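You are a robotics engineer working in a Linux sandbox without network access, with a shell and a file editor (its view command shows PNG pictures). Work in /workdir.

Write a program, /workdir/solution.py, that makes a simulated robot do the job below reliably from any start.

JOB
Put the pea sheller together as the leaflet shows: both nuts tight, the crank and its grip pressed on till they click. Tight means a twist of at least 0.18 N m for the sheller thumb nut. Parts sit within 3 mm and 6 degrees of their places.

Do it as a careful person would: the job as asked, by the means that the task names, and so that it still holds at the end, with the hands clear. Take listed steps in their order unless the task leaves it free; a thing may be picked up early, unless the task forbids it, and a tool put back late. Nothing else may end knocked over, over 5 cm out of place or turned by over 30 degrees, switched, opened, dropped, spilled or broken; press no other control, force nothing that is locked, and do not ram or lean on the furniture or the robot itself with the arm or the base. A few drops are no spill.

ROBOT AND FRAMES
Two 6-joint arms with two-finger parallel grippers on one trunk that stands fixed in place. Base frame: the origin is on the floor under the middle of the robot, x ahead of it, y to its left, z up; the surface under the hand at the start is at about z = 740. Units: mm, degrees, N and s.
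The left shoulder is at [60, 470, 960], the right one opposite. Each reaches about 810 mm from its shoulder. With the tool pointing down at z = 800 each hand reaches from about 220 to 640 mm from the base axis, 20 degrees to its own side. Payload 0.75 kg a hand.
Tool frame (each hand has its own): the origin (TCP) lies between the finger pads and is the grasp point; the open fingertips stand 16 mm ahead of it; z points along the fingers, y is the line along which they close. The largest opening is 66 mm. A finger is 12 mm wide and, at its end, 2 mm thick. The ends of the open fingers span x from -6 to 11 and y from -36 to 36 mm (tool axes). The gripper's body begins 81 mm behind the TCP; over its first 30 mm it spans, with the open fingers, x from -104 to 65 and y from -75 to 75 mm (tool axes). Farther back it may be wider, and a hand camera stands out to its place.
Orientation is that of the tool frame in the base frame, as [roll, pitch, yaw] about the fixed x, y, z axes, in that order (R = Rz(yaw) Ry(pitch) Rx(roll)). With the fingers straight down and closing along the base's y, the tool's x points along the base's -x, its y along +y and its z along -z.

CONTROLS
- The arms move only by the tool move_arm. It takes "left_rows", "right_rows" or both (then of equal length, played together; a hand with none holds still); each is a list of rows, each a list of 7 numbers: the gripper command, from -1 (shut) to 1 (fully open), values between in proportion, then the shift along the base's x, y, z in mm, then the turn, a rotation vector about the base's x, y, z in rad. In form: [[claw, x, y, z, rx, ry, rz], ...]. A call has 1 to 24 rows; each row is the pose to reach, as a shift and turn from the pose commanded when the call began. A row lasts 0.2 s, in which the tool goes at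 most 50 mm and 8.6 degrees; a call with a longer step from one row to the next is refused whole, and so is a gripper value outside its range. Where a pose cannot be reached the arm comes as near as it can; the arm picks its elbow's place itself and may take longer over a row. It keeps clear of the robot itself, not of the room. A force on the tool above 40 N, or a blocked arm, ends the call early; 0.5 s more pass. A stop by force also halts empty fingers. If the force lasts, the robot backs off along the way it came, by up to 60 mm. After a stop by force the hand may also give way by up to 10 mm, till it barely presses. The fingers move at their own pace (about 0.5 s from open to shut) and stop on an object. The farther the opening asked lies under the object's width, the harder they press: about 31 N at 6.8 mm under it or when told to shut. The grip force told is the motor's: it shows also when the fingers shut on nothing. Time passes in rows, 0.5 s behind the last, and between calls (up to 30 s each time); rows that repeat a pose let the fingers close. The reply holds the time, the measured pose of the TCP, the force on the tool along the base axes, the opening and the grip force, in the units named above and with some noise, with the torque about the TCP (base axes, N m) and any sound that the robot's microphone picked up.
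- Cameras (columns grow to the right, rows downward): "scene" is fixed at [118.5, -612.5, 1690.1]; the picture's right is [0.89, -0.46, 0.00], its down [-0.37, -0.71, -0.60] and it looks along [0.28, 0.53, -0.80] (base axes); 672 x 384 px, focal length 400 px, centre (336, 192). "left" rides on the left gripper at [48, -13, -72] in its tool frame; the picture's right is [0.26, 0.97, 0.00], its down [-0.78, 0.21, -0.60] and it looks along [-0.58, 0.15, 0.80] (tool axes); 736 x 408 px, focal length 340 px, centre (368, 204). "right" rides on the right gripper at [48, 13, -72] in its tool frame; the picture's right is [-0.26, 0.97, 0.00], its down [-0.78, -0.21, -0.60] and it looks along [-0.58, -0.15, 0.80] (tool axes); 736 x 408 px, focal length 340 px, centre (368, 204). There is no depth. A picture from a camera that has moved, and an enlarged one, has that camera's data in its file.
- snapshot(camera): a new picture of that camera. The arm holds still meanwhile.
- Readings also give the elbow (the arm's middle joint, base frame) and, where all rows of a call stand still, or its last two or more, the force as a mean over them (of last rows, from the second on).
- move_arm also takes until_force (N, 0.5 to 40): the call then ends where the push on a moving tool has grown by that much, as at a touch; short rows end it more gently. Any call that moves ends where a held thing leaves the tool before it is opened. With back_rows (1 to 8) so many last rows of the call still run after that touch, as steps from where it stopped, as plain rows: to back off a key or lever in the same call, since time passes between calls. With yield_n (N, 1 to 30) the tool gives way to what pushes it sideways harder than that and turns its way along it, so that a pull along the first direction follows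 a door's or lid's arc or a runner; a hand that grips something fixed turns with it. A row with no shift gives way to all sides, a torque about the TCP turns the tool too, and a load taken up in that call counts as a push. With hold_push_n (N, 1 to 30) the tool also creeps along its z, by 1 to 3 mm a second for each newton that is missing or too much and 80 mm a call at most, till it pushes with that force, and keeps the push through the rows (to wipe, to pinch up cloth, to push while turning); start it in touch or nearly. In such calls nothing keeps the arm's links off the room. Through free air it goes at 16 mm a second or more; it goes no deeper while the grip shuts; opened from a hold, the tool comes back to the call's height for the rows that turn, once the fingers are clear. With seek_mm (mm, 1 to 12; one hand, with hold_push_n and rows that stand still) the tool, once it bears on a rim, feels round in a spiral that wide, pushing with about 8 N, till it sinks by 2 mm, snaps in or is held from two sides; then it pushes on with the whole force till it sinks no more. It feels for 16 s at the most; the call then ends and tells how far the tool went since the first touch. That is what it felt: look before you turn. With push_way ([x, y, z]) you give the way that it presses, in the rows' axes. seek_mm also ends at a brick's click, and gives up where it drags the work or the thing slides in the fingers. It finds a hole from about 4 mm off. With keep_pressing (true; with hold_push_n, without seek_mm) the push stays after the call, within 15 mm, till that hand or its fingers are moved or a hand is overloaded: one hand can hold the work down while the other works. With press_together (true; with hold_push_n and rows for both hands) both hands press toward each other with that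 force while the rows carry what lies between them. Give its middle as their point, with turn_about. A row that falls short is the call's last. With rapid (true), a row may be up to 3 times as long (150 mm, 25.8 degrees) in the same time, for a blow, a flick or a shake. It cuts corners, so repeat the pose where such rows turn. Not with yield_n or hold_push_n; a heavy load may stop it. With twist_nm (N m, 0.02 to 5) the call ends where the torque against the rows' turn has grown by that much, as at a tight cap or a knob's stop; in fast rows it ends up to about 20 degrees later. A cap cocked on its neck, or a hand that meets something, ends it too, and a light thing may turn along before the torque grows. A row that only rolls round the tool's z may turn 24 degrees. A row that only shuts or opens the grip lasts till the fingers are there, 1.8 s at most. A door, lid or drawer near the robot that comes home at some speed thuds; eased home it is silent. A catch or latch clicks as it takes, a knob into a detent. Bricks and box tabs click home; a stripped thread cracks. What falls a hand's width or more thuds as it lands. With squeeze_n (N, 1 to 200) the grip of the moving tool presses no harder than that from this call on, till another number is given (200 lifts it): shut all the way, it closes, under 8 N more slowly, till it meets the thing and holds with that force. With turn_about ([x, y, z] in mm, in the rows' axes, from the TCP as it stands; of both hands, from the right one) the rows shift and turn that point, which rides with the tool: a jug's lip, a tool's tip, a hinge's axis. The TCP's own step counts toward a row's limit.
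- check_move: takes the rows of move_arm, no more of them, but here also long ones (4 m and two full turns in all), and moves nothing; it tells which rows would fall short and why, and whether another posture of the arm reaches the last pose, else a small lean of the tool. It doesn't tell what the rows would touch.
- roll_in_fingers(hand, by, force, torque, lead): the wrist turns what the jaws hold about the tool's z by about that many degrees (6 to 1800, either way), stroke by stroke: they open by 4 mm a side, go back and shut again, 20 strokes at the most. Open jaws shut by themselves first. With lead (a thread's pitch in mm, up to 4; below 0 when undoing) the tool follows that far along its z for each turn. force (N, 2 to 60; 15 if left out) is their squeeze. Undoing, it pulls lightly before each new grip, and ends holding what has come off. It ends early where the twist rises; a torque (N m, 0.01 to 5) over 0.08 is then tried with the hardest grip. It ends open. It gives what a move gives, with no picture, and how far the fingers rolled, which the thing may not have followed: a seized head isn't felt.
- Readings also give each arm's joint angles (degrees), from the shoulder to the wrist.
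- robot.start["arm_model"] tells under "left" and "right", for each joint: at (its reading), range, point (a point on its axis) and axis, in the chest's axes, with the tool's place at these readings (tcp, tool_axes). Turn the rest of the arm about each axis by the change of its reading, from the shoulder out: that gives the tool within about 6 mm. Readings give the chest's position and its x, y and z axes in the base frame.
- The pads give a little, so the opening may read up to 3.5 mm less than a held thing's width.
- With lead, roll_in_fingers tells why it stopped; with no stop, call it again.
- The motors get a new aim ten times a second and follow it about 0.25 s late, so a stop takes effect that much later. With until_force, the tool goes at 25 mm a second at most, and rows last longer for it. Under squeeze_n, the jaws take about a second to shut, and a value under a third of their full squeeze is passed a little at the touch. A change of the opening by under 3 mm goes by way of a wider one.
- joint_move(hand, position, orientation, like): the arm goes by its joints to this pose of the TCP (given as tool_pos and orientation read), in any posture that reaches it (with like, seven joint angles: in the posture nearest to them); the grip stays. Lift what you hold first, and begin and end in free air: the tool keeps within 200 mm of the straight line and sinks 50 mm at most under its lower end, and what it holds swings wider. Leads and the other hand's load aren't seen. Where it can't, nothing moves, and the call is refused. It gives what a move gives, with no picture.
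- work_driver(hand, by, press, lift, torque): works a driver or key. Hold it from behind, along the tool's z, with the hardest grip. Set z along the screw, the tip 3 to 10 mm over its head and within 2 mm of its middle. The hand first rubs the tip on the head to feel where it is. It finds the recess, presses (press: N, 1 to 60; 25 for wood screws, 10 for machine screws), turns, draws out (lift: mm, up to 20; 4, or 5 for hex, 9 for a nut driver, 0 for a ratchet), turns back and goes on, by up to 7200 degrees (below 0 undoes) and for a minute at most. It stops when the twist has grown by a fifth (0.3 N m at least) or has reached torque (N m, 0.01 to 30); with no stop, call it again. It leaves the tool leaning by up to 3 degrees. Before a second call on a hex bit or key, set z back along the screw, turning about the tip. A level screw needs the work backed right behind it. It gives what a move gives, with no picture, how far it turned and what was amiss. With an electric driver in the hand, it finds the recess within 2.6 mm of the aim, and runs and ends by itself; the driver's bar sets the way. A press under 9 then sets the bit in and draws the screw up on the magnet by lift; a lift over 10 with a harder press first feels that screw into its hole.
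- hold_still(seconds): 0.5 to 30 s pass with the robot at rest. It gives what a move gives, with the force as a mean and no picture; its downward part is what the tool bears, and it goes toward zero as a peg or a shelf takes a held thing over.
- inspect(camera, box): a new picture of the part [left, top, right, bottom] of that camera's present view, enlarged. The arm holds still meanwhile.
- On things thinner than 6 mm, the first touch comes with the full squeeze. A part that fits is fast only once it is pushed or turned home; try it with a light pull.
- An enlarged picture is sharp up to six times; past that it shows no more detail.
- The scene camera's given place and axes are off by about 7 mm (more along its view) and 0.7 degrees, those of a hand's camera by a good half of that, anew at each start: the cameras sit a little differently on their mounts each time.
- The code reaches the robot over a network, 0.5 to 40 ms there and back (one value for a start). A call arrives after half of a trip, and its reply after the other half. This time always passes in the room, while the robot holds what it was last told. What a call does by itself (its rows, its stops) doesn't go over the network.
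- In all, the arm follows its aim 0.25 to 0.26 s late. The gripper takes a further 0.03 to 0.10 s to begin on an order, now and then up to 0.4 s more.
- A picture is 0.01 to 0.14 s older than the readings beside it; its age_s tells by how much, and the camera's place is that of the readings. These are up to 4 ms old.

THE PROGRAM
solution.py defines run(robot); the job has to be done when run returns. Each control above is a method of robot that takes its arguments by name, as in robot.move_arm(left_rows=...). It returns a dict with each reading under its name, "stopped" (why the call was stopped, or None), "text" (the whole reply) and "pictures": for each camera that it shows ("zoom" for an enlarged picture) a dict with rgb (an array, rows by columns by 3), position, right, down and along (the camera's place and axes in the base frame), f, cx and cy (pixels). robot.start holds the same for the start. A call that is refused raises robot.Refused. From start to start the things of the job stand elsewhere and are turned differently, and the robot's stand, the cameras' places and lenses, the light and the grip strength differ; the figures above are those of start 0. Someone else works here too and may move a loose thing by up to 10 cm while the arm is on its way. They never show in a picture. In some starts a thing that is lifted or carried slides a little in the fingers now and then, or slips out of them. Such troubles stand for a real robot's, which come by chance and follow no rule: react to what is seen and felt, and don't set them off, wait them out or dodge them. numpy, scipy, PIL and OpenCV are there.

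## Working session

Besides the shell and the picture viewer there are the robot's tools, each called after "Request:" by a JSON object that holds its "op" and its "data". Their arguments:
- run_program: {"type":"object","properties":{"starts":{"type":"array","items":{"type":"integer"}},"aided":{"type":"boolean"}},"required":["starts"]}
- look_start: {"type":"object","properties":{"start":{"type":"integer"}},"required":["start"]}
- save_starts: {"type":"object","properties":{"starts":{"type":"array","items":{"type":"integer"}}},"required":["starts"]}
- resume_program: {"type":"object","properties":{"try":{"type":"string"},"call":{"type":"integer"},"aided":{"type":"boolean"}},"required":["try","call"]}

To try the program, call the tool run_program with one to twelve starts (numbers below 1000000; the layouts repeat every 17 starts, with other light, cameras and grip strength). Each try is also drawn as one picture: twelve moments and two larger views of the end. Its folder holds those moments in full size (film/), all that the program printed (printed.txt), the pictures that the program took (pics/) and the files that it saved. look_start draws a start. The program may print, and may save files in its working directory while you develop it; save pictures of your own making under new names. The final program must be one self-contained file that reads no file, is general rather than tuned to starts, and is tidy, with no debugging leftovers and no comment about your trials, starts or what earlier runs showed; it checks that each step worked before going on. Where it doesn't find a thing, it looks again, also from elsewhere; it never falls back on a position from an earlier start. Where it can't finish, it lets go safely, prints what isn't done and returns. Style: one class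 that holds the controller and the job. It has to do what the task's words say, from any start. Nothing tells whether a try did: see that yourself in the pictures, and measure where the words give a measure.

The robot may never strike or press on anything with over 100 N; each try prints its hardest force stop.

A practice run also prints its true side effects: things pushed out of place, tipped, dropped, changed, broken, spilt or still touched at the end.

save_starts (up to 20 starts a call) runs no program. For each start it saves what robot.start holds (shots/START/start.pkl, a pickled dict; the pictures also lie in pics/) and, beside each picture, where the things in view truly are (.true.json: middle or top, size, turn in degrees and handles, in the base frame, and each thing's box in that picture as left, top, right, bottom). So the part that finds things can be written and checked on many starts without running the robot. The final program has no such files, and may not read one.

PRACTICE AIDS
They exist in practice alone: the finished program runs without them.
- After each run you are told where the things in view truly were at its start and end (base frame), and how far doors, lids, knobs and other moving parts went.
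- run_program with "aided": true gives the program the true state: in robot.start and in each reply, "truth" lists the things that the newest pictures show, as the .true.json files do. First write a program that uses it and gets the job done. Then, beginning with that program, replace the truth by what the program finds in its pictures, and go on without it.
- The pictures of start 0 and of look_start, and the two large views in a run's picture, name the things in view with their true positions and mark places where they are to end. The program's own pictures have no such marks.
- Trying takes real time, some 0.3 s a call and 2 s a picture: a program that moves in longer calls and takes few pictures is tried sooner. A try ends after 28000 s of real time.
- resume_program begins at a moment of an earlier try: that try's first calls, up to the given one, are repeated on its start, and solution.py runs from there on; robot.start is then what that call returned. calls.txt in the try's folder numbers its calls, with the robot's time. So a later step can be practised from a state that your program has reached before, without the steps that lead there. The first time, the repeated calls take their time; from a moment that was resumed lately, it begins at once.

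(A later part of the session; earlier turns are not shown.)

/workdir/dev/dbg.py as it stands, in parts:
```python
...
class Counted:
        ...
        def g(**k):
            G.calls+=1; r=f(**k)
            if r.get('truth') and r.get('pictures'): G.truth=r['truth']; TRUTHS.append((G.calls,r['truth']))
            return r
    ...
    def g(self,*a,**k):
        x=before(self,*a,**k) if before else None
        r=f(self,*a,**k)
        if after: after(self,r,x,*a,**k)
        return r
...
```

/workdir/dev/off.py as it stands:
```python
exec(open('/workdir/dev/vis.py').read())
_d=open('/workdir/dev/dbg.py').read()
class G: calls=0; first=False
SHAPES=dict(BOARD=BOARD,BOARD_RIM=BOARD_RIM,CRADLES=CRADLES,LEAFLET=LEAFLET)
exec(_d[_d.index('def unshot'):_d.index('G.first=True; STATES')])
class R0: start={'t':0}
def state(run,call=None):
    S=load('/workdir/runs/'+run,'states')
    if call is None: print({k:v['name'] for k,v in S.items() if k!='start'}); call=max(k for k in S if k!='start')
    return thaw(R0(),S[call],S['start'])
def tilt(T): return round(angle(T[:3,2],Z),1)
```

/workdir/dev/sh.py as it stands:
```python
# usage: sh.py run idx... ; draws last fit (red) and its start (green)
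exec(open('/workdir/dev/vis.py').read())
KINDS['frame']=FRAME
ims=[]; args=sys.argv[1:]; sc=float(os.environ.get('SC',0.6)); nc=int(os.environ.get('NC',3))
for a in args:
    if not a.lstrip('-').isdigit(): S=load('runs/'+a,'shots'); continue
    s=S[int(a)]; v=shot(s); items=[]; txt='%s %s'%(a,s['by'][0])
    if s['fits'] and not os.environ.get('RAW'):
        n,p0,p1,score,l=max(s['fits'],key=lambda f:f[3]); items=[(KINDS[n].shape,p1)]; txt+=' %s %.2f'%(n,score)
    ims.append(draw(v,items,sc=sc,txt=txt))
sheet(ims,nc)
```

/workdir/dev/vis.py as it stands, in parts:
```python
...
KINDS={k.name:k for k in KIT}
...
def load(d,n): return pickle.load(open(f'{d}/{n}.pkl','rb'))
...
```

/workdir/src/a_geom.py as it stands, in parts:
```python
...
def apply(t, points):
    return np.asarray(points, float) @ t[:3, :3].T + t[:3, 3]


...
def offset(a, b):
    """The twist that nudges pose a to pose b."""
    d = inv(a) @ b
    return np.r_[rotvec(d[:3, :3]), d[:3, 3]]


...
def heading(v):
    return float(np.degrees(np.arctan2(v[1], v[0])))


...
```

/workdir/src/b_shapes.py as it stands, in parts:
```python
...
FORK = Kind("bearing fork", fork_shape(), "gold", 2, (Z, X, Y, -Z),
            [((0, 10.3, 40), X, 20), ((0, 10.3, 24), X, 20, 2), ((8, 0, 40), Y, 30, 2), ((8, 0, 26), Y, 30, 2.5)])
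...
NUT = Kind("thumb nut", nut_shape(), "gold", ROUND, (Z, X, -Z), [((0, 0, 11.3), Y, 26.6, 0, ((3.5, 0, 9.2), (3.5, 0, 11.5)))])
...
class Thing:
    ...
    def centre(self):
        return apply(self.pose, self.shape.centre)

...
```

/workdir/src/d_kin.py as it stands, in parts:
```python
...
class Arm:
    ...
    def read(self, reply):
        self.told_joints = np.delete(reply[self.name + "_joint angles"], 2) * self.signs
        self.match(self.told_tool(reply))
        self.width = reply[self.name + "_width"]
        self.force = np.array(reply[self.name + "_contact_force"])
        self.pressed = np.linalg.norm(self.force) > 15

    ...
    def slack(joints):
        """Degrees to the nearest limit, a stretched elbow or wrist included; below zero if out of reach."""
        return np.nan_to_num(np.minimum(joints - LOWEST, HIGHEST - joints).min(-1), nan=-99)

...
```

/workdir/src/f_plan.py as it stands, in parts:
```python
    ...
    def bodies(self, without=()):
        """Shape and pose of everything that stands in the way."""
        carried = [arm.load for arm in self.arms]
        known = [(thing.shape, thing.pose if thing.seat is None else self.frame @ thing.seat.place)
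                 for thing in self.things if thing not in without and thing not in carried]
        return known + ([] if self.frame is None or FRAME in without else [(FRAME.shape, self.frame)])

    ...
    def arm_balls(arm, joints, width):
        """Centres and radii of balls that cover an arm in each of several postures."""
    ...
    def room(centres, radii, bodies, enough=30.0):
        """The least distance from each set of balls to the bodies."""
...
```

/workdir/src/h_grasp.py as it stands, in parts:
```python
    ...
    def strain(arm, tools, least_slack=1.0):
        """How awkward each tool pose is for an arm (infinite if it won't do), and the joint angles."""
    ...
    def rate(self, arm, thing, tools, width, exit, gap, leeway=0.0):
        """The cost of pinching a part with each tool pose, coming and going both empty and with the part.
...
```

View /workdir/v/a.png

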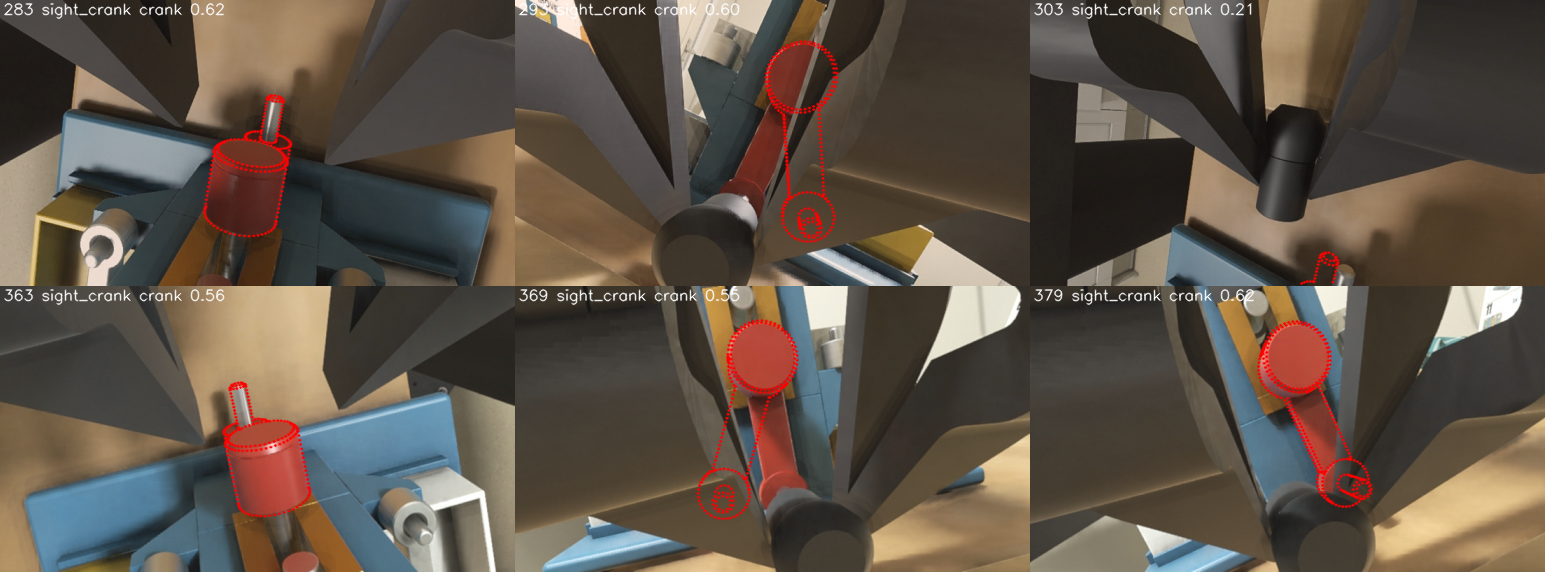

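```bash
cd /workdir && cat > /tmp/t1.py <<'EOF'
exec(open('/workdir/dev/off.py').read())
for run in ['030_start%d'%s for s in (51,43,44,45,47,48,49,50,52,53,63)]:
    S=load('runs/'+run,'shots')
    n=0
    for i,s in enumerate(S):
        if s['by'][0]=='sight_crank':
            n+=1
            if n>4: break
            print(run,i,s['load'],' '.join('%.2f/%3d/%3d'%(f[3],f[4],offset(s['fits'][0][1],f[2])[2]*57.3) for f in s['fits']))
EOF
python3 /tmp/t1.py; for s in 43 44 45 47 48 49 50 52 53 63; do echo == $s; grep -h -A1 "heard: snap" runs/030_start$s/o.txt | grep -v "heard" | grep -v '^--' | cut -c1-130; done
```

```text
030_start51 283 None 0.62/378/  0 0.43/403/ -3 0.49/366/  7 0.42/435/ -8 0.42/371/ 12 0.35/462/-12 0.39/387/ 15 0.34/449/-23 0.36/462/ 26
030_start51 293 crank grip 0.59/162/  0 0.59/162/  0 0.41/157/  5 0.27/262/ -7 0.38/152/ 11 0.24/327/-14 0.46/121/ 18 0.24/328/-22 0.60/ 90/ 30
030_start51 303 crank grip 0.11/111/  0 0.14/116/ -5 0.12/116/  4 0.14/ 99/ -9 0.13/117/ 11 0.16/ 94/-16 0.18/112/ 17 0.21/ 72/-26 0.12/118/ 25
030_start51 313 crank grip 0.13/ 74/  0 0.14/ 92/ -5 0.16/ 90/  5 0.15/ 80/ -9 0.16/ 88/ 10 0.16/ 76/-16 0.21/ 91/ 16 0.17/ 55/-27 0.19/ 78/ 24
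030_start43 363 None 0.56/345/  0 0.41/345/ -6 0.41/371/  3 0.38/342/ -7 0.37/411/  8 0.31/363/-13 0.34/384/ 17 0.25/441/-24 0.33/399/ 23
030_start43 369 crank grip 0.53/348/  0 0.43/319/ -7 0.54/352/  0 0.42/298/-12 0.36/390/  6 0.46/262/-17 0.37/420/ 14 0.55/220/-27 0.39/388/ 22
030_start43 379 crank grip 0.40/352/ -1 0.46/345/ -8 0.40/357/  3 0.49/325/-13 0.42/354/  8 0.48/321/-18 0.44/376/ 14 0.52/286/-29 0.62/333/ 30
030_start43 382 None 0.59/186/  2 0.38/174/ -4 0.59/186/  2 0.29/221/-12 0.37/257/  9 0.26/266/-16 0.26/324/ 16 0.24/285/-24 0.23/336/ 25
030_start44 323 None 0.60/379/  0 0.42/405/ -3 0.44/367/  5 0.42/433/ -7 0.46/372/  7 0.35/445/-14 0.38/397/ 15 0.37/414/-22 0.38/447/ 22
030_start44 333 crank grip 0.74/138/  0 0.74/138/  0 0.25/172/  6 0.33/120/ -9 0.34/165/  7 0.09/ 98/-15 0.18/183/ 14 0.06/ 57/-25 0.13/204/ 22
030_start44 336 None 0.56/328/  0 0.56/328/  0 0.43/306/  6 0.41/379/ -7 0.39/339/ 11 0.33/438/-16 0.37/351/ 15 0.28/450/-21 0.35/394/ 22
030_start45 264 None 0.66/484/  0 0.25/480/ -7 0.66/484/  0 0.25/481/-14 0.28/481/  8 0.21/481/-16 0.26/478/ 16 0.23/481/-24 0.30/478/ 23
030_start45 270 crank grip 0.77/134/  0 0.22/154/ -7 0.30/120/  8 0.22/161/ -7 0.31/111/  8 0.15/180/-14 0.27/ 87/ 15 0.13/201/-22 0.06/ 48/ 25
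030_start45 273 None 0.54/333/  1 0.46/318/ -5 0.54/332/  1 0.39/354/-11 0.43/388/  8 0.34/395/-16 0.37/449/ 16 0.34/411/-22 0.33/459/ 22
030_start47 292 None 0.72/538/  0 0.35/541/ -5 0.36/535/  4 0.39/543/ -8 0.39/534/  6 0.35/544/-16 0.36/538/ 13 0.35/541/-23 0.35/538/ 23
030_start47 298 crank grip 0.67/376/  0 0.67/376/  0 0.67/387/  0 0.51/330/-10 0.47/408/  5 0.54/306/-18 0.40/412/ 14 0.62/256/-28 0.44/390/ 23
030_start47 301 None 0.63/318/  2 0.64/315/  2 0.63/318/  2 0.36/305/-12 0.35/359/  9 0.35/339/-17 0.30/434/ 17 0.38/311/-24 0.33/446/ 24
030_start48 315 None 0.63/486/  0 0.63/481/  0 0.34/483/  6 0.34/483/ -7 0.32/471/ 10 0.31/483/-14 0.29/462/ 17 0.34/456/-22 0.29/456/ 25
030_start48 325 crank grip 0.82/ 98/  0 0.35/ 81/ -4 0.30/115/  4 0.35/ 72/ -9 0.35/120/  7 0.12/ 59/-15 0.16/144/ 14 0.12/ 36/-22 0.15/142/ 21
030_start48 328 None 0.49/336/ -1 0.49/336/ -1 0.35/319/  5 0.34/402/ -8 0.32/357/ 10 0.27/416/-12 0.29/391/ 18 0.24/458/-22 0.27/402/ 23
030_start49 323 None 0.66/538/  0 0.38/541/ -7 0.66/538/  0 0.31/543/-11 0.39/535/  8 0.32/538/-16 0.36/534/ 15 0.31/538/-24 0.37/535/ 22
030_start49 329 crank grip 0.53/342/  0 0.32/295/ -7 0.53/340/  0 0.34/283/ -9 0.29/379/  7 0.41/229/-17 0.28/411/ 13 0.45/195/-26 0.32/325/ 23
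030_start49 332 None 0.62/309/  4 0.38/294/ -3 0.62/308/  4 0.38/298/-10 0.37/363/ 11 0.39/309/-18 0.31/402/ 19 0.42/291/-25 0.38/371/ 26
030_start50 242 None 0.72/538/  0 0.41/544/ -7 0.72/538/  0 0.36/546/-11 0.41/535/  8 0.37/540/-14 0.38/535/ 14 0.35/543/-26 0.42/510/ 22
030_start50 248 crank grip 0.55/167/  0 0.34/159/ -3 0.55/163/  0 0.32/150/ -8 0.24/236/  7 0.32/147/-18 0.26/316/ 13 0.47/ 87/-27 0.22/336/ 22
030_start50 251 None 0.65/222/  0 0.38/204/ -5 0.65/222/  0 0.35/231/-11 0.40/255/  7 0.26/300/-16 0.34/336/ 15 0.29/340/-24 0.32/336/ 22
030_start52 223 None 0.70/541/  0 0.39/544/ -7 0.70/541/  0 0.35/546/-10 0.38/538/  8 0.32/541/-17 0.36/537/ 15 0.33/541/-25 0.39/508/ 22
030_start52 229 crank grip 0.57/276/  0 0.57/274/  0 0.55/276/  0 0.39/236/-11 0.39/299/  5 0.45/214/-18 0.30/313/ 14 0.50/184/-27 0.32/303/ 23
030_start52 232 None 0.58/321/  2 0.27/327/ -5 0.58/321/  2 0.27/361/-10 0.34/366/  9 0.26/384/-18 0.28/403/ 17 0.29/348/-26 0.32/390/ 24
030_start53 360 None 0.64/481/  1 0.27/480/ -6 0.64/481/  1 0.24/480/ -8 0.30/481/  8 0.27/472/-14 0.28/483/ 16 0.26/469/-25 0.29/484/ 23
030_start53 366 crank grip 0.51/132/  0 0.28/124/ -4 0.54/130/  0 0.29/114/-10 0.28/201/  8 0.49/ 75/-23 0.19/278/ 16 0.48/ 82/-24 0.23/282/ 24
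030_start53 369 None 0.51/191/  1 0.26/155/ -5 0.51/189/  1 0.17/197/-10 0.26/251/  8 0.15/254/-19 0.21/329/ 16 0.16/288/-22 0.19/349/ 24
030_start63 275 None 0.63/483/  1 0.27/477/ -6 0.63/483/  1 0.21/475/ -9 0.29/483/  8 0.23/472/-14 0.27/484/ 14 0.23/471/-25 0.33/484/ 22
030_start63 284 crank grip 0.79/ 81/  0 0.26/105/ -7 0.33/ 69/  8 0.26/105/ -7 0.32/ 57/  9 0.11/114/-16 0.21/ 51/ 14 0.10/142/-23 0.20/ 30/ 22
030_start63 287 None 0.57/326/  0 0.44/305/ -7 0.57/326/  0 0.44/305/ -7 0.46/357/  6 0.37/353/-14 0.38/425/ 15 0.34/405/-23 0.31/438/ 21
== 43
[1165 1610s]    pressing [-2.   0.7 -2.5] [ 0.  -0.4 -0.3] F [11.5 -6.4  3.5] w 22.0
[1263 1726s]    pressing [-0.5  2.  -0.8] [0.1 0.3 0. ] F [ 2.5 -0.1 -3.5] w 18.1
== 44
[1081 1441s]    pressing [-0.7 -0.8 -1.4] [ 0.  -0.3  0.1] F [6.4 4.9 2.5] w 22.2
[1133 1522s]    pressing [-1.6 -0.3 -1. ] [-0.1 -0.5  0.2] F [ 2.2  3.3 -2.9] w 18.1
== 45
[1032 1390s]    pressing [-0.3  2.  -0.6] [ 0.1  0.1 -0. ] F [10.1 -3.2  0.4] w 22.0
[1073 1440s]    pressing [-2.6  1.7 -1.1] [-0.2 -0.4 -0.5] F [11.1 -4.4  7. ] w 18.0
== 47
[1002 1310s]    pressing [-3.8  1.1 -1.9] [-0.1  0.4  0.3] F [ 18.2 -11.7   9.2] w 22.2
[1035 1345s]    pressing [-1.5  1.2 -1.1] [ 0.2  0.1 -0. ] F [ 8.3 -5.5  6.1] w 18.3
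== 48
[1081 1470s]    pressing [-5.6 -0.9 -3.3] [0.1 0.6 0.5] F [14.5  7.   2.9] w 21.7
[1146 1555s]    pressing [-0.9 -1.2 -1.3] [ 0.  -0.3  0.3] F [7.  3.6 3.4] w 18.3
== 49
[1174 1590s]    pressing [-1.5  0.9 -1.9] [-0.6  0.8 -0.1] F [ 20.2 -12.6   8.5] w 22.1
[1208 1629s]    pressing [-1.6  3.2 -0.7] [0.1 0.5 0.2] F [11.6 -6.6  6.5] w 17.4
== 50
[892 1174s]    pressing [-2.1  1.4 -1.2] [ 0.1  0.2 -0. ] F [ 9.8 -4.5  3.9] w 22.4
[923 1207s]    pressing [-0.3  1.2 -1.1] [ 0.1 -0.   0.3] F [ 5.6 -3.8  4.1] w 17.8
== 52
[818 1055s]    pressing [-4.6  2.1 -1.5] [-0.3  0.5 -0.2] F [ 26.6 -16.9  13.1] w 21.8
[856 1099s]    pressing [-1.   3.  -0.9] [ 0.1  0.1 -0. ] F [ 6.  -3.3  5.2] w 18.0
== 53
[1162 1532s]    pressing [-1.7  1.2 -0.7] [ 0.   0.2 -0.1] F [13.  -8.1  7.6] w 21.9
[1195 1573s]    pressing [-0.5  1.2 -1.6] [-0.   0.3  0.4] F [ 2.7 -1.2 -3.7] w 17.4
== 63
[963 1307s]    pressing [-1.6  1.3 -1.1] [ 0.   0.6 -0.1] F [ 4.1 -1.5 -2.4] w 22.4
[1005 1370s]    pressing [-2.2  1.5 -1.4] [-0.1 -0.1 -0.4] F [12.3 -5.6  6.8] w 17.8
```

```bash
cd /workdir && grep -v "   sight" runs/030_start42/o.txt | sed -n '/=====.*thumb nut/,$p' | cut -c1-220 | head -70; grep -v "   sight" runs/030_start43/o.txt | sed -n '/=====.*bearing fork/,/=====.*green/p' | cut -c1-220 | head -70
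```

```text
===== [719 955s] thumb nut cpu 227 wall 1860
[723 964s] prepare thumb nut left at [468.8 283.9 757.5] moved [-1.2 -1.1 -0.2] tilt 0.3 m 0.8 w 26.6 way [ 0.  0. -1.] spot None v 217
[730 971s] pick width 25.8 fit 0.68 259.2 [1.1 2.3 0. ] hold-nom [-0.   0.   0.  -0.1 -0.  -0.1]
[731 971s] gauge 0.8 220 d [-0.1  0.2 -0.   0.2  0.2  0.7] w 25.8 v 219
[734 977s] gauge 0.8 220 d [-0.4  0.  -0.  -0.  -0.   0. ] w 25.8 v 221
[741 982s]   settle True [-0.4  0.8  1.9] [-0.9  0.4 -0.1] n 6
[746 991s] feed True [ 0.  -0.   5.7] [ 0.  -0.1 -0.1] calls 5
[752 995s] misfit thumb nut 0.81 215 [ 0.3  0.6 -0.   0.2  0.1  0.4]  v 223
[761 1010s] roll 310 False J6 154.05 at [-61.7  19.3 174.6] tilt 0.1 F [ 2.  -1.9  7.6] M [0.05, 0.12, 0.01] w 25.6 32.5
[765 1016s] roll back -154.1 [-60.1  18.3 197.9]
[769 1022s] roll 310 False J6 154.49 at [-62.6  18.7 175.8] tilt 0.3 F [-0.8  1.2  8.2] M [-0.02, 0.03, 0.02] w 25.2 33.2
[773 1028s] roll back -154.94 [-60.4  18.4 194.4]
[781 1038s] roll 310 False J6 154.15 at [-62.6  19.  172.6] tilt 0.2 F [0.  1.2 6.2] M [-0.1, 0.09, -0.01] w 25.8 32.9
[785 1045s] roll back -154.67 [-60.8  19.1 194.1]
[792 1054s] roll 310 False J6 154.38 at [-62.6  18.3 172.9] tilt 0.6 F [-0.1  0.5  6.2] M [-0.01, 0.07, 0.07] w 25.6 33.1
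[796 1059s] roll back -154.22 [-60.9  17.8 185.6]
[802 1067s] roll 310 False J6 154.5 at [-62.7  18.7 172. ] tilt 0.4 F [-2.9  3.2  1.8] M [-0.2, -0.06, 0.02] w 25.2 32.9
[806 1073s] roll back -154.87 [-60.8  19.5 192.8]
[812 1081s] roll 310 False J6 154.08 at [-62.8  19.1 171.8] tilt 0.2 F [-1.6  3.7  0. ] M [-0.14, -0.11, 0.06] w 26.1 32.7
[816 1087s] roll back -154.33 [-61.2  18.7 191.4]
[820 1094s] roll 310 False J6 154.41 at [-62.5  19.4 168.9] tilt 0.1 F [0.  0.9 0.2] M [-0.11, 0.0, 0.03] w 25.8 33.3
[824 1100s] roll back -154.21 [-60.   18.6 192.8]
[832 1108s] roll 310 True J6 -103.76 at [-59.4  16.7 173.4] tilt 0.6 F [ 3.9 -5.8  4. ] M [0.19, 0.28, -0.2] w 24.9 33.1
[836 1112s] roll back -154.56 [-63.9  25.7 201.1]
[842 1119s] roll 60 True J6 -140.6 at [-63.   19.4 170.7] tilt 0.6 F [ 2.5 -3.   3. ] M [0.14, 0.17, -0.12] w 25.2 33.0
[848 1123s] misfit thumb nut 0.66 257 [-1.2  2.3 -0.  -0.6  0.5  0.7]  v 226
===== [848 1123s] thumb nut cpu 232 wall 2276
[852 1137s] SETBACK no grasp reaches the thumb nut v 227 ['install', 'fit_part', 'prepare', 'plan']
===== [852 1137s] setback cpu 237 wall 2294
[863 1150s] SETBACK no grasp reaches the thumb nut v 234 ['install', 'fit_part', 'prepare', 'plan']
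===== [863 1150s] setback cpu 241 wall 2318
[872 1162s] SETBACK no grasp reaches the thumb nut v 240 ['install', 'fit_part', 'prepare', 'plan']
===== [872 1162s] setback cpu 244 wall 2335
[880 1172s] SETBACK no grasp reaches the thumb nut v 245 ['install', 'fit_part', 'prepare', 'plan']
===== [880 1172s] setback cpu 247 wall 2350
[888 1182s] SETBACK no grasp reaches the thumb nut v 250 ['install', 'fit_part', 'prepare', 'plan']
===== [888 1182s] setback cpu 250 wall 2366
[896 1193s] SETBACK no grasp reaches the thumb nut v 255 ['install', 'fit_part', 'prepare', 'plan']
===== [896 1193s] setback cpu 253 wall 2381
[904 1204s] SETBACK no grasp reaches the thumb nut v 260 ['install', 'fit_part', 'prepare', 'plan']
===== [904 1204s] setback cpu 256 wall 2395
[912 1215s] SETBACK no grasp reaches the thumb nut v 265 ['install', 'fit_part', 'prepare', 'plan']
===== [912 1215s] setback cpu 259 wall 2410
[920 1226s] SETBACK no grasp reaches the thumb nut v 270 ['install', 'fit_part', 'prepare', 'plan']
===== [920 1226s] setback cpu 263 wall 2425
[928 1238s] SETBACK no grasp reaches the thumb nut v 275 ['install', 'fit_part', 'prepare', 'plan']
===== [928 1238s] setback cpu 266 wall 2440
[936 1249s] SETBACK no grasp reaches the thumb nut v 280 ['install', 'fit_part', 'prepare', 'plan']
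===== [936 1249s] setback cpu 270 wall 2454
[944 1261s] SETBACK no grasp reaches the thumb nut v 285 ['install', 'fit_part', 'prepare', 'plan']
===== [944 1261s] setback cpu 274 wall 2470
[952 1272s] SETBACK no grasp reaches the thumb nut v 290 ['install', 'fit_part', 'prepare', 'plan']
===== [952 1272s] setback cpu 278 wall 2484
[961 1284s] SETBACK no grasp reaches the thumb nut v 296 ['install', 'fit_part', 'prepare', 'plan']
===== [961 1284s] setback cpu 281 wall 2500
===== [969 1295s] leave cpu 284 wall 2514
===== [971 1303s] end cpu 284 wall 2520
===== [414 550s] bearing fork cpu 204 wall 1218
[417 554s] prepare bearing fork left at [453.  323.1 773.7] moved [-0.2 -0.2 -0.1] tilt 0.3 m 0.82 w 20 way [ 0.  0. -1.] spot None v 212
[425 565s] pick width 19.2 fit 0.76 598.5 [-0.  -0.5 -0.7] hold-nom [-0.   0.1 -0.   1.1  0.   0.3]
[426 565s] gauge 0.83 412 d [-0.2  0.1  0.6 -0.4  0.2  0.7] w 19.2 v 214
[430 573s] gauge 0.81 414 d [ 0.   0.  -0.  -0.2  0.1  0.2] w 19.2 v 216
[431 574s]   settle True [-0.2 -0.  -0.1] [ 0.  0. -0.] n 0
[437 582s] feed True [-0.6 -0.3 -0. ] [-0.2  0.  -0.1] calls 6
[443 588s] misfit bearing fork 0.76 344 [ 0.1  0.   0.4 -0.1 -0.2 -1.2]  v 218
===== [443 588s] bearing fork cpu 211 wall 1273
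[443 588s] SETBACK no grasp reaches the bearing fork v 218 ['install', 'fit_part', 'prepare', 'plan']
===== [443 588s] setback cpu 212 wall 1279
[454 605s] SETBACK no grasp reaches the bearing fork v 225 ['install', 'fit_part', 'prepare', 'plan']
===== [454 605s] setback cpu 223 wall 1325
[463 624s] SETBACK no grasp reaches the bearing fork v 231 ['install', 'fit_part', 'prepare', 'plan']
===== [463 624s] setback cpu 233 wall 1362
[472 640s] SETBACK no grasp reaches the bearing fork v 237 ['install', 'fit_part', 'prepare', 'plan']
===== [472 640s] setback cpu 242 wall 1398
[482 658s] SETBACK no grasp reaches the bearing fork v 244 ['install', 'fit_part', 'prepare', 'plan']
===== [482 658s] setback cpu 251 wall 1432
[491 676s] SETBACK no grasp reaches the bearing fork v 250 ['install', 'fit_part', 'prepare', 'plan']
===== [491 676s] setback cpu 261 wall 1463
[503 707s] prepare bearing fork left at [669.4 142.6 764.6] moved [ 0.6  0.5 -0.2] tilt 0.1 m 0.82 w 20 way [ 0.  -0.7 -0.7] spot None v 257
[518 722s] pick width 19.0 fit 0.8 586.5 [-0.2  0.1 -1. ] hold-nom [-0.   0.1 -0.   0.9  0.  -0.6]
[519 722s] gauge 0.79 424 d [ 0.4 -0.2 -0.  -0.3  0.2  1.1] w 19.0 v 259
[524 738s] gauge 0.83 423 d [-0.2  0.2 -0.1 -0.4  0.   0.4] w 19.0 v 261
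[527 741s]   settle True [ 0.2 -0.2  0.4] [-0.2  0.1 -0.3] n 2
[533 748s] feed True [-0.5 -0.2  0.3] [ 0.1 -0.2 -0.1] calls 6
[539 753s] misfit bearing fork 0.85 362 [-0.3  0.2 -0.  -0.3 -0.5 -0.8]  v 263
===== [539 753s] green roller cpu 274 wall 1584
```

```bash
cd /workdir && cat > /tmp/t2.py <<'EOF'
exec(open('/workdir/dev/off.py').read())
for run,call,kind in (('030_start42',848,NUT),('030_start43',443,FORK)):
    j=state(run,call)
    print({k:(v[1][:3,3].round(), round(heading(v[1][:3,0]))) for k,v in j.furniture.items()}, j.top)
    print([(t.kind.name,t.centre.round(),tilt(t.pose)) for t in j.things if t.seat is None], j.frame[:3,3])
    th=[t for t in j.things if t.kind is kind and t.seat is None]
    if not th:
        S=load('runs/'+run,'states'); ks=[k for k in S if k!='start' and k<call]; j=state(run,max(ks)); th=[t for t in j.things if t.kind is kind and t.seat is None]
    th=max(th,key=lambda t:t.centre[0]); print(th.centre)
    for arm in j.arms:
        tools=(th.pose @ kind.twins @ np.array([g.tool for g in kind.grasps])[:, None]).reshape(-1,4,4)
        c,q=j.strain(arm,tools); ok=np.flatnonzero(np.isfinite(c))
        print(arm.name,len(tools),len(ok))
        W=np.repeat([g.width for g in kind.grasps],len(kind.twins))
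        for k in ok[np.argsort(c[ok])][:25]:
            cen,rad=j.arm_balls(arm,q[k][None],W[k]+8)
            print(' c %.1f'%c[k],'way',tools[k][:3,2].round(2),'y',tools[k][:3,1].round(2),'q',q[k].round(),'slack %.0f'%arm.slack(q[k]),'rate',j.rate(arm,th,tools[k][None],W[k],30*Z,4),{n:round(j.room(cen,rad,[b])[0],1) for n,b in j.furniture.items() if j.room(cen,rad,[b])[0]<10},round(j.room(cen,rad,j.bodies([th]))[0],1), round(((cen[...,2]-rad).min()-j.table),1))
EOF
python3 /tmp/t2.py; sed -n 225,265p src/g_find.py; sed -n 1,171p src/d_kin.py
```

```text
{'stand': (array([0., 0., 0.]), 0), 'wall': (array([  0., 641.,   0.]), 0), 'unknown': (array([0., 0., 0.]), 0), 'left board': (array([496., 266., 740.]), 0), 'left rim': (array([496., 266., 740.]), 0), 'right board': (array([ 496., -320.,  740.]), 0), 'right rim': (array([ 496., -320.,  740.]), 0), 'leaflet': (array([700., -26., 740.]), 0), 'green roller cradles': (array([614., 290., 766.]), 0), 'cream roller cradles': (array([549., 290., 766.]), 0)} [[ 291. -693.]
 [ 796.  641.]]
[('crank', array([ 367., -172.,  761.]), 10.9), ('crank grip', array([ 438., -442.,  769.]), 0.8), ('thumb nut', array([664.,  85., 749.]), 0.9)] [377.19   2.81 740.34]
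[663.77  84.5  748.91]
left 1152 16
 c 4.0 way [ 0.6  -0.35 -0.72] y [ 0.5   0.87 -0.  ] q [-33.  66.  49.   6.  22.  -8.] slack 3 rate [inf] {'left board': np.float64(4.7), 'left rim': np.float64(-2.9)} 30.0 4.1
 c 4.1 way [ 0.49 -0.5  -0.72] y [-0.71 -0.71  0.01] q [ -29.   66.   49.  -28.   25. -143.] slack 3 rate [inf] {'left board': np.float64(2.1), 'left rim': np.float64(-4.5), 'cream roller cradles': np.float64(3.4)} 30.0 5.6
 c 4.1 way [ 0.6  -0.35 -0.72] y [ 0.5   0.87 -0.  ] q [-33.  66.  48.   6.  22.  -7.] slack 3 rate [inf] {'left board': np.float64(3.1), 'left rim': np.float64(-2.7)} 30.0 2.4
 c 4.2 way [ 0.49 -0.5  -0.72] y [-0.71 -0.71  0.01] q [ -29.   67.   48.  -27.   25. -144.] slack 2 rate [inf] {'left board': np.float64(0.5), 'left rim': np.float64(-5.7), 'cream roller cradles': np.float64(2.8)} 30.0 4.0
 c 4.2 way [ 0.49 -0.5  -0.72] y [ 0.71  0.71 -0.01] q [-29.  67.  46. -26.  26.  34.] slack 2 rate [inf] {'left board': np.float64(4.6), 'left rim': np.float64(-5.1)} 30.0 4.0
 c 4.3 way [ 0.67 -0.18 -0.72] y [-0.26 -0.97 -0.  ] q [-37.  67.  46.  33.  29. 134.] slack 2 rate [5.96] {'left board': np.float64(2.3), 'left rim': np.float64(6.8)} 25.3 5.7
 c 4.3 way [ 0.49 -0.5  -0.72] y [ 0.71  0.71 -0.01] q [-29.  67.  45. -25.  27.  34.] slack 2 rate [inf] {'left board': np.float64(3.0), 'left rim': np.float64(-5.4)} 30.0 2.4
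 c 4.4 way [ 0.67 -0.18 -0.72] y [-0.26 -0.97 -0.  ] q [-37.  68.  45.  33.  29. 135.] slack 1 rate [9.47] {'left board': np.float64(0.7), 'left rim': np.float64(5.7)} 25.8 4.0
 c 5.7 way [ 0.83 -0.22 -0.51] y [0.26 0.97 0.  ] q [ -38.   65.   58.   92.   20. -104.] slack 4 rate [inf] {'left board': np.float64(-6.8), 'left rim': np.float64(7.5)} 21.3 -12.8
 c 5.8 way [ 0.83 -0.22 -0.51] y [0.26 0.97 0.  ] q [ -38.   66.   57.   91.   20. -103.] slack 3 rate [inf] {'left board': np.float64(-6.4), 'left rim': np.float64(6.2)} 23.2 -13.9
 c 5.9 way [ 0.83 -0.22 -0.51] y [-0.26 -0.97 -0.  ] q [-38.  66.  59.  95.  20.  72.] slack 3 rate [inf] {'left board': np.float64(-20.8), 'left rim': np.float64(7.1)} 17.8 -27.6
 c 5.9 way [ 0.83 -0.22 -0.51] y [-0.26 -0.97 -0.  ] q [-38.  66.  58.  94.  20.  74.] slack 3 rate [inf] {'left board': np.float64(-19.7), 'left rim': np.float64(5.8)} 19.7 -28.8
 c 5.9 way [ 0.6  -0.61 -0.51] y [ 0.71  0.71 -0.01] q [ -28.   64.   61. -102.   15.  111.] slack 5 rate [inf] {'left board': np.float64(-21.8), 'left rim': np.float64(-6.6)} 30.0 -12.8
 c 6.0 way [ 0.6  -0.61 -0.51] y [ 0.71  0.71 -0.01] q [ -28.   65.   60. -100.   15.  109.] slack 4 rate [inf] {'left board': np.float64(-23.0), 'left rim': np.float64(-5.4)} 30.0 -14.0
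 c 6.1 way [ 0.6  -0.61 -0.51] y [-0.71 -0.71  0.01] q [ -28.   65.   62. -106.   15.  -65.] slack 4 rate [inf] {'left board': np.float64(-20.8), 'left rim': np.float64(-6.0), 'cream roller cradles': np.float64(-5.7)} 30.0 -27.7
 c 6.2 way [ 0.6  -0.61 -0.51] y [-0.71 -0.71  0.01] q [ -28.   65.   61. -105.   15.  -66.] slack 4 rate [inf] {'left board': np.float64(-19.6), 'left rim': np.float64(-6.2), 'cream roller cradles': np.float64(-3.9)} 30.0 -28.9
right 1152 0
{'stand': (array([0., 0., 0.]), 0), 'wall': (array([  0., 687.,   0.]), 0), 'unknown': (array([0., 0., 0.]), 0), 'left board': (array([506., 320., 740.]), 0), 'left rim': (array([506., 320., 740.]), 0), 'right board': (array([ 506., -278.,  740.]), 0), 'right rim': (array([ 506., -278.,  740.]), 0), 'leaflet': (array([712.,  56., 740.]), -3), 'green roller cradles': (array([621., 340., 765.]), -1), 'cream roller cradles': (array([555., 341., 766.]), 0)} [[ 299. -639.]
 [ 806.  687.]]
[('thumb nut', array([315., 362., 749.]), 1.3), ('pressure block', array([350., 187., 761.]), 0.1), ('pressure block', array([364., 128., 752.]), 0.3), ('thumb nut', array([363., 315., 757.]), 1.7), ('crank grip', array([ 312., -325.,  760.]), 0.8), ('bridge', array([ 476., -459.,  758.]), 4.5), ('green roller', array([621., 328., 765.]), 89.8), ('pod guide', array([ 507., -104.,  755.]), 0.3), ('cream roller', array([555., 341., 766.]), 90.0), ('crank', array([454., 138., 756.]), 0.1), ('pod guide', array([ 623., -228.,  764.]), 0.3), ('spring', array([511., 342., 758.]), 0.3), ('spring', array([702., 379., 749.]), 0.0)] [388.4   15.45 740.37]
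[670.88 141.4  764.6 ]
left 768 0
right 768 0
        rise = np.convolve(profile, np.repeat([1.0, -1.0], 6), "same")
        return places[np.where((places > low) & (places < high), np.nan_to_num(rise), -9).argmax()] - 1

    def map_furniture(self, views):
        """Finds the two boards, the table's edges and the leaflet; a wall runs along the left edge."""
        xs, ys = np.arange(150, 860, 2.0), np.arange(-850, 950, 2.0)
        u, v = self.mosaic(views, xs, ys, self.table + 9).transpose(2, 0, 1)
        pale = self.lay(np.where((np.abs(u) < 0.13) & (np.abs(v) < 0.13), -u, np.nan), 300, 270)
        sides = [np.where(np.outer((xs > 260) & (xs < 420), np.abs(ys - self.frame[1, 3] - 300 * arm.side) < 160), pale, -1)
                 for arm in self.arms]
        row = sum(side.max(1) for side in sides).argmax()
        boards = [np.array([xs[row] + 160, ys[side[row].argmax()], self.table]) for side in sides]
        for arm, board in zip(self.arms, boards):
            self.furniture[arm.name + " board"], self.furniture[arm.name + " rim"] = (BOARD, pose(board)), (BOARD_RIM, pose(board))
        middle = np.mean(boards, axis=0)
        u, v = self.mosaic(views, xs, ys, self.table).transpose(2, 0, 1)
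        redness = np.ma.masked_invalid(np.clip(u, -0.2, 0.1))
        rows = redness[:, np.abs(ys - middle[1]) < 550].mean(1).filled(np.nan)
        columns = redness[np.abs(xs - middle[0]) < 160].mean(0).filled(np.nan)
        near = self.step(xs, rows, middle[0] - 280, middle[0] - 175)
        right = self.step(ys, columns, boards[1][1] - 520, boards[1][1] - 200)
        left = self.step(ys, -columns, boards[0][1] + 200, boards[0][1] + 520)
        self.top = np.array([(near, right), (middle[0] + 300, left)])
        self.furniture["wall"] = (self.furniture["wall"][0], pose((0, left, 0)))
        allowed = np.outer(xs > middle[0] + 120, np.abs(ys - middle[1]) < 250)
        scores = {yaw: self.lay(-np.clip(v, -0.25, 0), 40, 422, yaw) * allowed for yaw in np.arange(-20, 21, 1.0)}
        yaw = max(scores, key=lambda yaw: scores[yaw].max())
        row, column = np.unravel_index(scores[yaw].argmax(), u.shape)
        self.furniture["leaflet"] = (LEAFLET, pose((xs[row], ys[column], self.table), turn(Z, yaw)))
        self.furniture["unknown"] = (Shape(box((middle[0] + 280, 1100), (-800, 800), (700, 810)), 100), pose())

    def weed(self):
        """Forgets what can't be a part: things off the table or in the leaflet, and the worst of too many."""
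        shape, place = self.furniture["leaflet"]
        kept = []
        for thing in sorted(self.things, key=lambda thing: (thing.seat is None, -thing.merit - 0.2 * thing.sightings)):
            if (thing.seat is not None or (thing.centre[:2] > self.top[0]).all() and (thing.centre[:2] < self.top[1]).all()
                    and shape.distance(apply(inv(place), [thing.centre]))[0] > 0
                    and [other.kind for other in kept].count(thing.kind) < KIT.count(thing.kind)):
                kept.append(thing)
        self.things = kept

# ---------------------------------------------------------------- arms

LINKS = np.array([(0, 0, 0), (59.5, 0, 300), (0, 0, 200), (0, 0, 100), (0, 0, 105), (0, 0, 94.8)])
AXES = np.array([Z, Y, Y, Z, Y, Z])
LOWEST = np.array([-170, -95, 27, -168, 8, -169.])
HIGHEST = np.array([170, 69, 165, 168, 119, 169.])
END_STOPS = np.array([174, 69.7, 177, 174, 125, 174])
JERKINESS = np.array([0.07, 0.15, 0.14, 0.2, 0.14, 0.2])
OPENING = 66.0


def wrapped(degrees):
    return (degrees + 180) % 360 - 180


class Arm:
    """The geometry of one arm and what is known about its state; angles are in degrees."""

    def __init__(self, name, start):
        self.name = name
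        self.side = 1 if name == "left" else -1
        self.signs = np.where(AXES[:, 2] > 0, -self.side, 1)
        self.shoulder = self.told_shoulder = np.array(start["chest position"]) + (60, 470 * self.side, 0)
        self.offsets = np.zeros(6)
        self.errors = slice(0, 15) if name == "left" else slice(15, 30)
        tool, camera = self.told_tool(start), self.told_camera(start["pictures"][name])
        self.told_mount = pose((48.3, -12.8 * self.side, -72.4), tool[:3, :3].T @ camera[:3, :3])
        self.told_bias = camera[:3, 3] - (tool @ self.told_mount)[:3, 3]
        self.mount = self.told_mount
        self.wood = wood_colour(start["pictures"][name]["rgb"])
        self.read(start)
        self.aim = self.told_joints + (0, -0.6, -0.1, 0, 0, 0)
        self.sag = np.array([0, 0.1, 0, 0, 0, 0])
        self.aim_doubt = block_diag(spread(0.6, 3), 0.2 ** 2 * np.eye(6))
        self.claw = 1.0
        self.load = None
        self.hold = None
        self.pinched = None

    def told_tool(self, reply):
        rotation = Rotation.from_euler("xyz", reply[self.name + "_orientation"], degrees=True)
        return pose(reply[self.name + "_tool_pos"], rotation.as_matrix())

    @staticmethod
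    def told_camera(picture):
        axes = np.array([picture["right"], picture["down"], picture["along"]]).T
        return pose(picture["position"], orthonormal(axes))

    def read(self, reply):
        self.told_joints = np.delete(reply[self.name + "_joint angles"], 2) * self.signs
        self.match(self.told_tool(reply))
        self.width = reply[self.name + "_width"]
        self.force = np.array(reply[self.name + "_contact_force"])
        self.pressed = np.linalg.norm(self.force) > 15

    def match(self, told_tool):
        """Refines the rounded joint readings by the finer reading of the tool's pose."""
        weights = np.r_[1500, 1500, 1500, 15, 15, 15]
        told_tool = shifted(told_tool, self.shoulder - self.told_shoulder)
        for _ in range(2):
            jacobian = self.jacobian(self.told_joints) * weights[:, None]
            gap = offset(self.forward(self.told_joints), told_tool) * weights
            self.told_joints = self.told_joints + np.linalg.solve(jacobian.T @ jacobian + np.eye(6), jacobian.T @ gap)

    @property
    def joints(self):
        return self.told_joints + self.offsets

    @property
    def tool(self):
        return self.forward(self.joints)

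    def chain(self, joints):
        """The pose of the far end of each link."""
        joints = np.radians(joints)
        result, current = [], pose(self.shoulder)
        for j, (axis, link) in enumerate(zip(AXES, LINKS)):
            k = skew(axis)
            a = joints[..., j, None, None]
            step = np.zeros(joints.shape[:-1] + (4, 4))
            step[..., :3, :3] = np.eye(3) + np.sin(a) * k + (1 - np.cos(a)) * (k @ k)
            step[..., :3, 3], step[..., 3, 3] = step[..., :3, :3] @ link, 1
            current = current @ step
            result.append(current)
        return result

    def forward(self, joints):
        return self.chain(joints)[-1]

    def jacobian(self, joints):
        """The twist of the tool, in its own axes, for a degree of each joint."""
        chain = self.chain(joints)
        back = inv(chain[-1])
        columns = [adjoint(back @ end @ pose(-link))[:, :3] @ axis for end, axis, link in zip(chain, AXES, LINKS)]
        return np.radians(np.array(columns).T)

    def inverse(self, tools):
        """Joint angles for tool poses, with the wrist always bent the same way; NaN if out of reach."""
        upper, bend = np.hypot(*LINKS[1, ::2]), np.arctan2(*LINKS[1, ::2])
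        fore, hand = LINKS[2:4, 2].sum(), LINKS[4:, 2].sum()
        wrist = tools[..., :3, 3] - hand * tools[..., :3, 2] - self.shoulder
        span, out = np.linalg.norm(wrist, axis=-1), np.hypot(wrist[..., 0], wrist[..., 1])
        with np.errstate(invalid="ignore"):
            elbow = np.arccos((span ** 2 - upper ** 2 - fore ** 2) / (2 * upper * fore)) + bend
            lean = np.arccos((span ** 2 + upper ** 2 - fore ** 2) / (2 * upper * span))
        waist, lift = np.arctan2(wrist[..., 1], wrist[..., 0]), np.arctan2(out, wrist[..., 2]) - lean - bend
        joints = np.zeros(span.shape + (6,))
        joints[..., :3] = np.degrees(np.stack([waist, lift, elbow], -1))
        m = np.swapaxes(self.chain(joints)[2][..., :3, :3], -1, -2) @ tools[..., :3, :3]
        joints[..., 3] = np.degrees(np.arctan2(m[..., 1, 2], m[..., 0, 2]))
        joints[..., 4] = np.degrees(np.arccos(np.clip(m[..., 2, 2], -1, 1)))
        joints[..., 5] = np.degrees(np.arctan2(m[..., 2, 1], -m[..., 2, 0]))
        return joints

    def lead(self, joints, way):
        """How far the aims must lie from the joints to move them forward (1), back (-1) or not at all (0)."""
        reach = np.linalg.norm((self.forward(joints)[..., :3, 3] - self.shoulder)[..., :2], axis=-1)
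        friction = np.multiply.outer(np.ones_like(reach), [0.08, 0, 0.36, 0.1, 0.27, 0.1])
        friction[..., 1] = 0.45 + 0.0017 * reach
        return self.sag + friction * (way - np.eye(6)[1])

    def aims(self, path):
        """The aims that lead the joints along a path, and the way in which each joint moves last."""
        stuck, ways = self.joints, [np.zeros(6)]
        for joints in path:
            moving = np.abs(joints - stuck) > JERKINESS / 3
            ways.append(np.where(moving, np.sign(joints - stuck), ways[-1]))
            stuck = np.where(moving, joints, stuck)
        return np.minimum(path - self.offsets + self.lead(path, np.array(ways[1:])), END_STOPS), ways[-1]

    def learn_sag(self, ways):
        """After a move in free air, the aim of a joint that moved lies at the edge of its friction, any other within it.

        A Kalman filter shares out what is left over between the pose believed to be commanded and the joints' sag."""
        excess = self.aim - self.told_joints - self.lead(self.joints, 0)
        friction = self.lead(self.joints, 1) - self.lead(self.joints, 0)
        surprise = np.where(ways, excess - ways * friction, excess - np.clip(excess, -friction, friction))
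        jacobian = self.jacobian(self.joints)
        per_pose = np.linalg.inv(np.r_[jacobian[:3], self.tool[:3, :3] @ jacobian[3:]])
        sensitivity = np.c_[per_pose, np.eye(6)]
        self.aim_doubt += block_diag(spread(0.01, 0.05), 0.02 ** 2 * np.eye(6))
        expected = (sensitivity @ self.aim_doubt @ sensitivity.T + per_pose @ spread(0.1, 0.8) @ per_pose.T
                    + np.diag(JERKINESS ** 2 + 1e4 * (surprise == 0)))
        expected *= max(1, surprise @ np.linalg.solve(expected, surprise) / 25)
        gain = self.aim_doubt @ sensitivity.T @ np.linalg.inv(expected)
        drift, sag = np.split(gain @ surprise, 2)
        self.aim, self.sag = self.aim - per_pose @ drift, self.sag + sag
        self.aim_doubt -= gain @ expected @ gain.T

    def halted(self):
        """After a stop the commanded pose is about the measured one."""
        self.aim = self.told_joints.copy()
        self.aim_doubt[:6, :6] += spread((1, 1, 2), 4)

    @staticmethod
    def slack(joints):
        """Degrees to the nearest limit, a stretched elbow or wrist included; below zero if out of reach."""
        return np.nan_to_num(np.minimum(joints - LOWEST, HIGHEST - joints).min(-1), nan=-99)

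    def trace(self, tools, first):
        """The joint angles along tool poses, going on from first, for as long as they can be followed."""
        path, previous = [], first
        for tool in tools:
            joints = self.inverse(tool)
            if self.slack(joints) < -4 or np.abs(joints - previous).max() > 25:
                break
            path.append(joints)
            previous = joints
```

```bash
cd /workdir && SC=0.7 NC=3 RAW=1 python3 dev/sh.py 030_start42 227 228 229 230 231 234; ls runs/030_start42 runs/030_start42/film | head -40
```

```text
runs/030_start42:
calls.txt
film
film.png
moves.pkl
o.txt
pics
printed.txt
shots.pkl
solution.py
states.pkl
truths.pkl

runs/030_start42/film:
00_0s.png
01_46s.png
02_94s.png
03_140s.png
04_198s.png
05_314s.png
06_438s.png
07_680s.png
08_797s.png
09_935s.png
10_1155s.png
11_1303s.png
```

View /workdir/v/a.png

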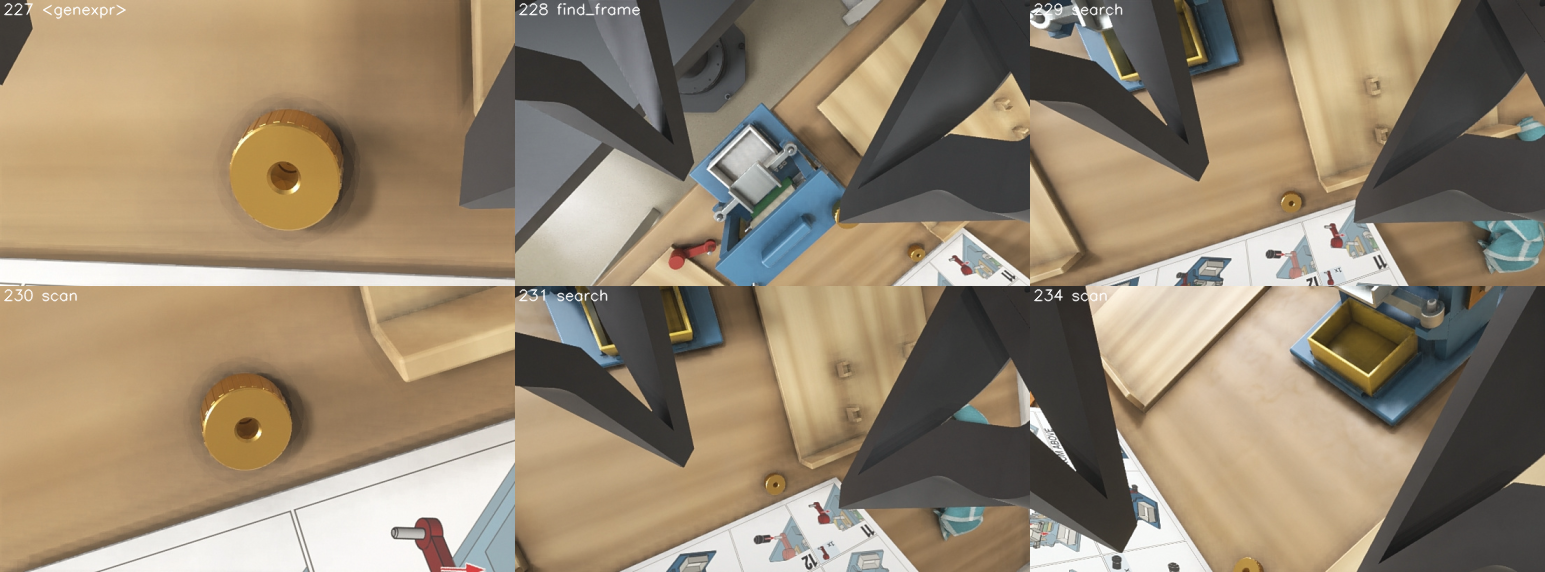

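```bash
cd /workdir && ls runs | tail -50 | tr '\n' ' '; ls shots | tr '\n' ' '; cat > /tmp/t3.py <<'EOF'
exec(open('/workdir/dev/off.py').read())
import glob
rows=[]
for d in sorted(glob.glob('/workdir/runs/0[23]*_start*')):
    try: S=load(d,'states')
    except Exception: continue
    ks=[k for k in S if k!='start' and S[k]['name']=='surveyed']
    if not ks: continue
    st=int(d.split('start')[-1]); far=[]
    for k in sorted(k for k in S if k!='start' and k>=ks[0]):
        for t in S[k]['things']:
            if t['seat'] is None and 'roller' not in t['name']:
                c=apply(t['pose'],KINDS[t['name']].shape.centre); r=min(np.hypot(c[0]-60,c[1]-s*470) for s in (1,-1))
                if r>650 and not any(n==t['name'] and np.linalg.norm(c-p)<20 for n,p,_,_ in far): far.append((t['name'],c,r,k-ks[0]))
    rows.append((st%17,st,d.split('/')[-1],far))
for l,st,d,far in sorted(rows,key=lambda r:r[:3]): print(l,d,[(n,c[:2].round().tolist(),round(r),k) for n,c,r,k in far])
EOF
python3 /tmp/t3.py
```

```text
015_start5 016_start0 016_start3 017_start0 018_start0 019_start0 020_start0 021_start0 022_start0 023_start0 024_start0 025_start0 026_start0 027_start17 027_start18 027_start19 027_start20 027_start21 027_start22 027_start23 027_start24 027_start25 027_start26 027_start27 027_start31 028_start28 028_start30 028_start32 028_start33 028_start34 028_start35 028_start37 028_start38 028_start39 028_start40 028_start41 028_start46 029_start28 030_start42 030_start43 030_start44 030_start45 030_start47 030_start48 030_start49 030_start50 030_start51 030_start52 030_start53 030_start63 0 1 10 11 12 13 14 15 16 2 3 4 5 6 7 8 9 0 027_start17 []
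0 030_start51 []
1 027_start18 []
1 028_start35 []
1 030_start52 []
2 027_start19 []
2 030_start53 []
3 027_start20 []
3 028_start37 []
4 027_start21 []
4 028_start38 []
5 027_start22 []
5 028_start39 []
6 027_start23 []
6 028_start40 []
7 027_start24 [('pressure block', [627.0, 118.0], 667, 0)]
7 028_start41 [('pressure block', [625.0, 120.0], 665, 0)]
8 027_start25 [('thumb nut', [668.0, 90.0], 717, 0), ('pressure block', [735.0, 279.0], 701, 0)]
8 030_start42 [('pressure block', [735.0, 278.0], 701, 0), ('thumb nut', [664.0, 85.0], 716, 0)]
9 027_start26 [('bearing fork', [669.0, 145.0], 691, 0), ('spring', [707.0, 381.0], 653, 0)]
9 030_start43 [('bearing fork', [671.0, 141.0], 694, 0)]
10 027_start27 [('thumb nut', [625.0, 129.0], 660, 0), ('bearing fork', [746.0, 391.0], 690, 0)]
10 030_start44 [('thumb nut', [623.0, 132.0], 657, 0), ('bearing fork', [740.0, 390.0], 685, 0)]
11 028_start28 []
11 030_start45 []
12 028_start46 []
12 030_start63 []
13 028_start30 []
13 030_start47 [('yellow hull catcher', [552.0, 6.0], 676, 107)]
14 027_start31 [('pod guide', [613.0, -81.0], 676, 0)]
14 030_start48 [('pod guide', [612.0, -81.0], 675, 0), ('pod guide', [612.0, -82.0], 675, 460)]
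16 028_start33 []
16 030_start50 []
```

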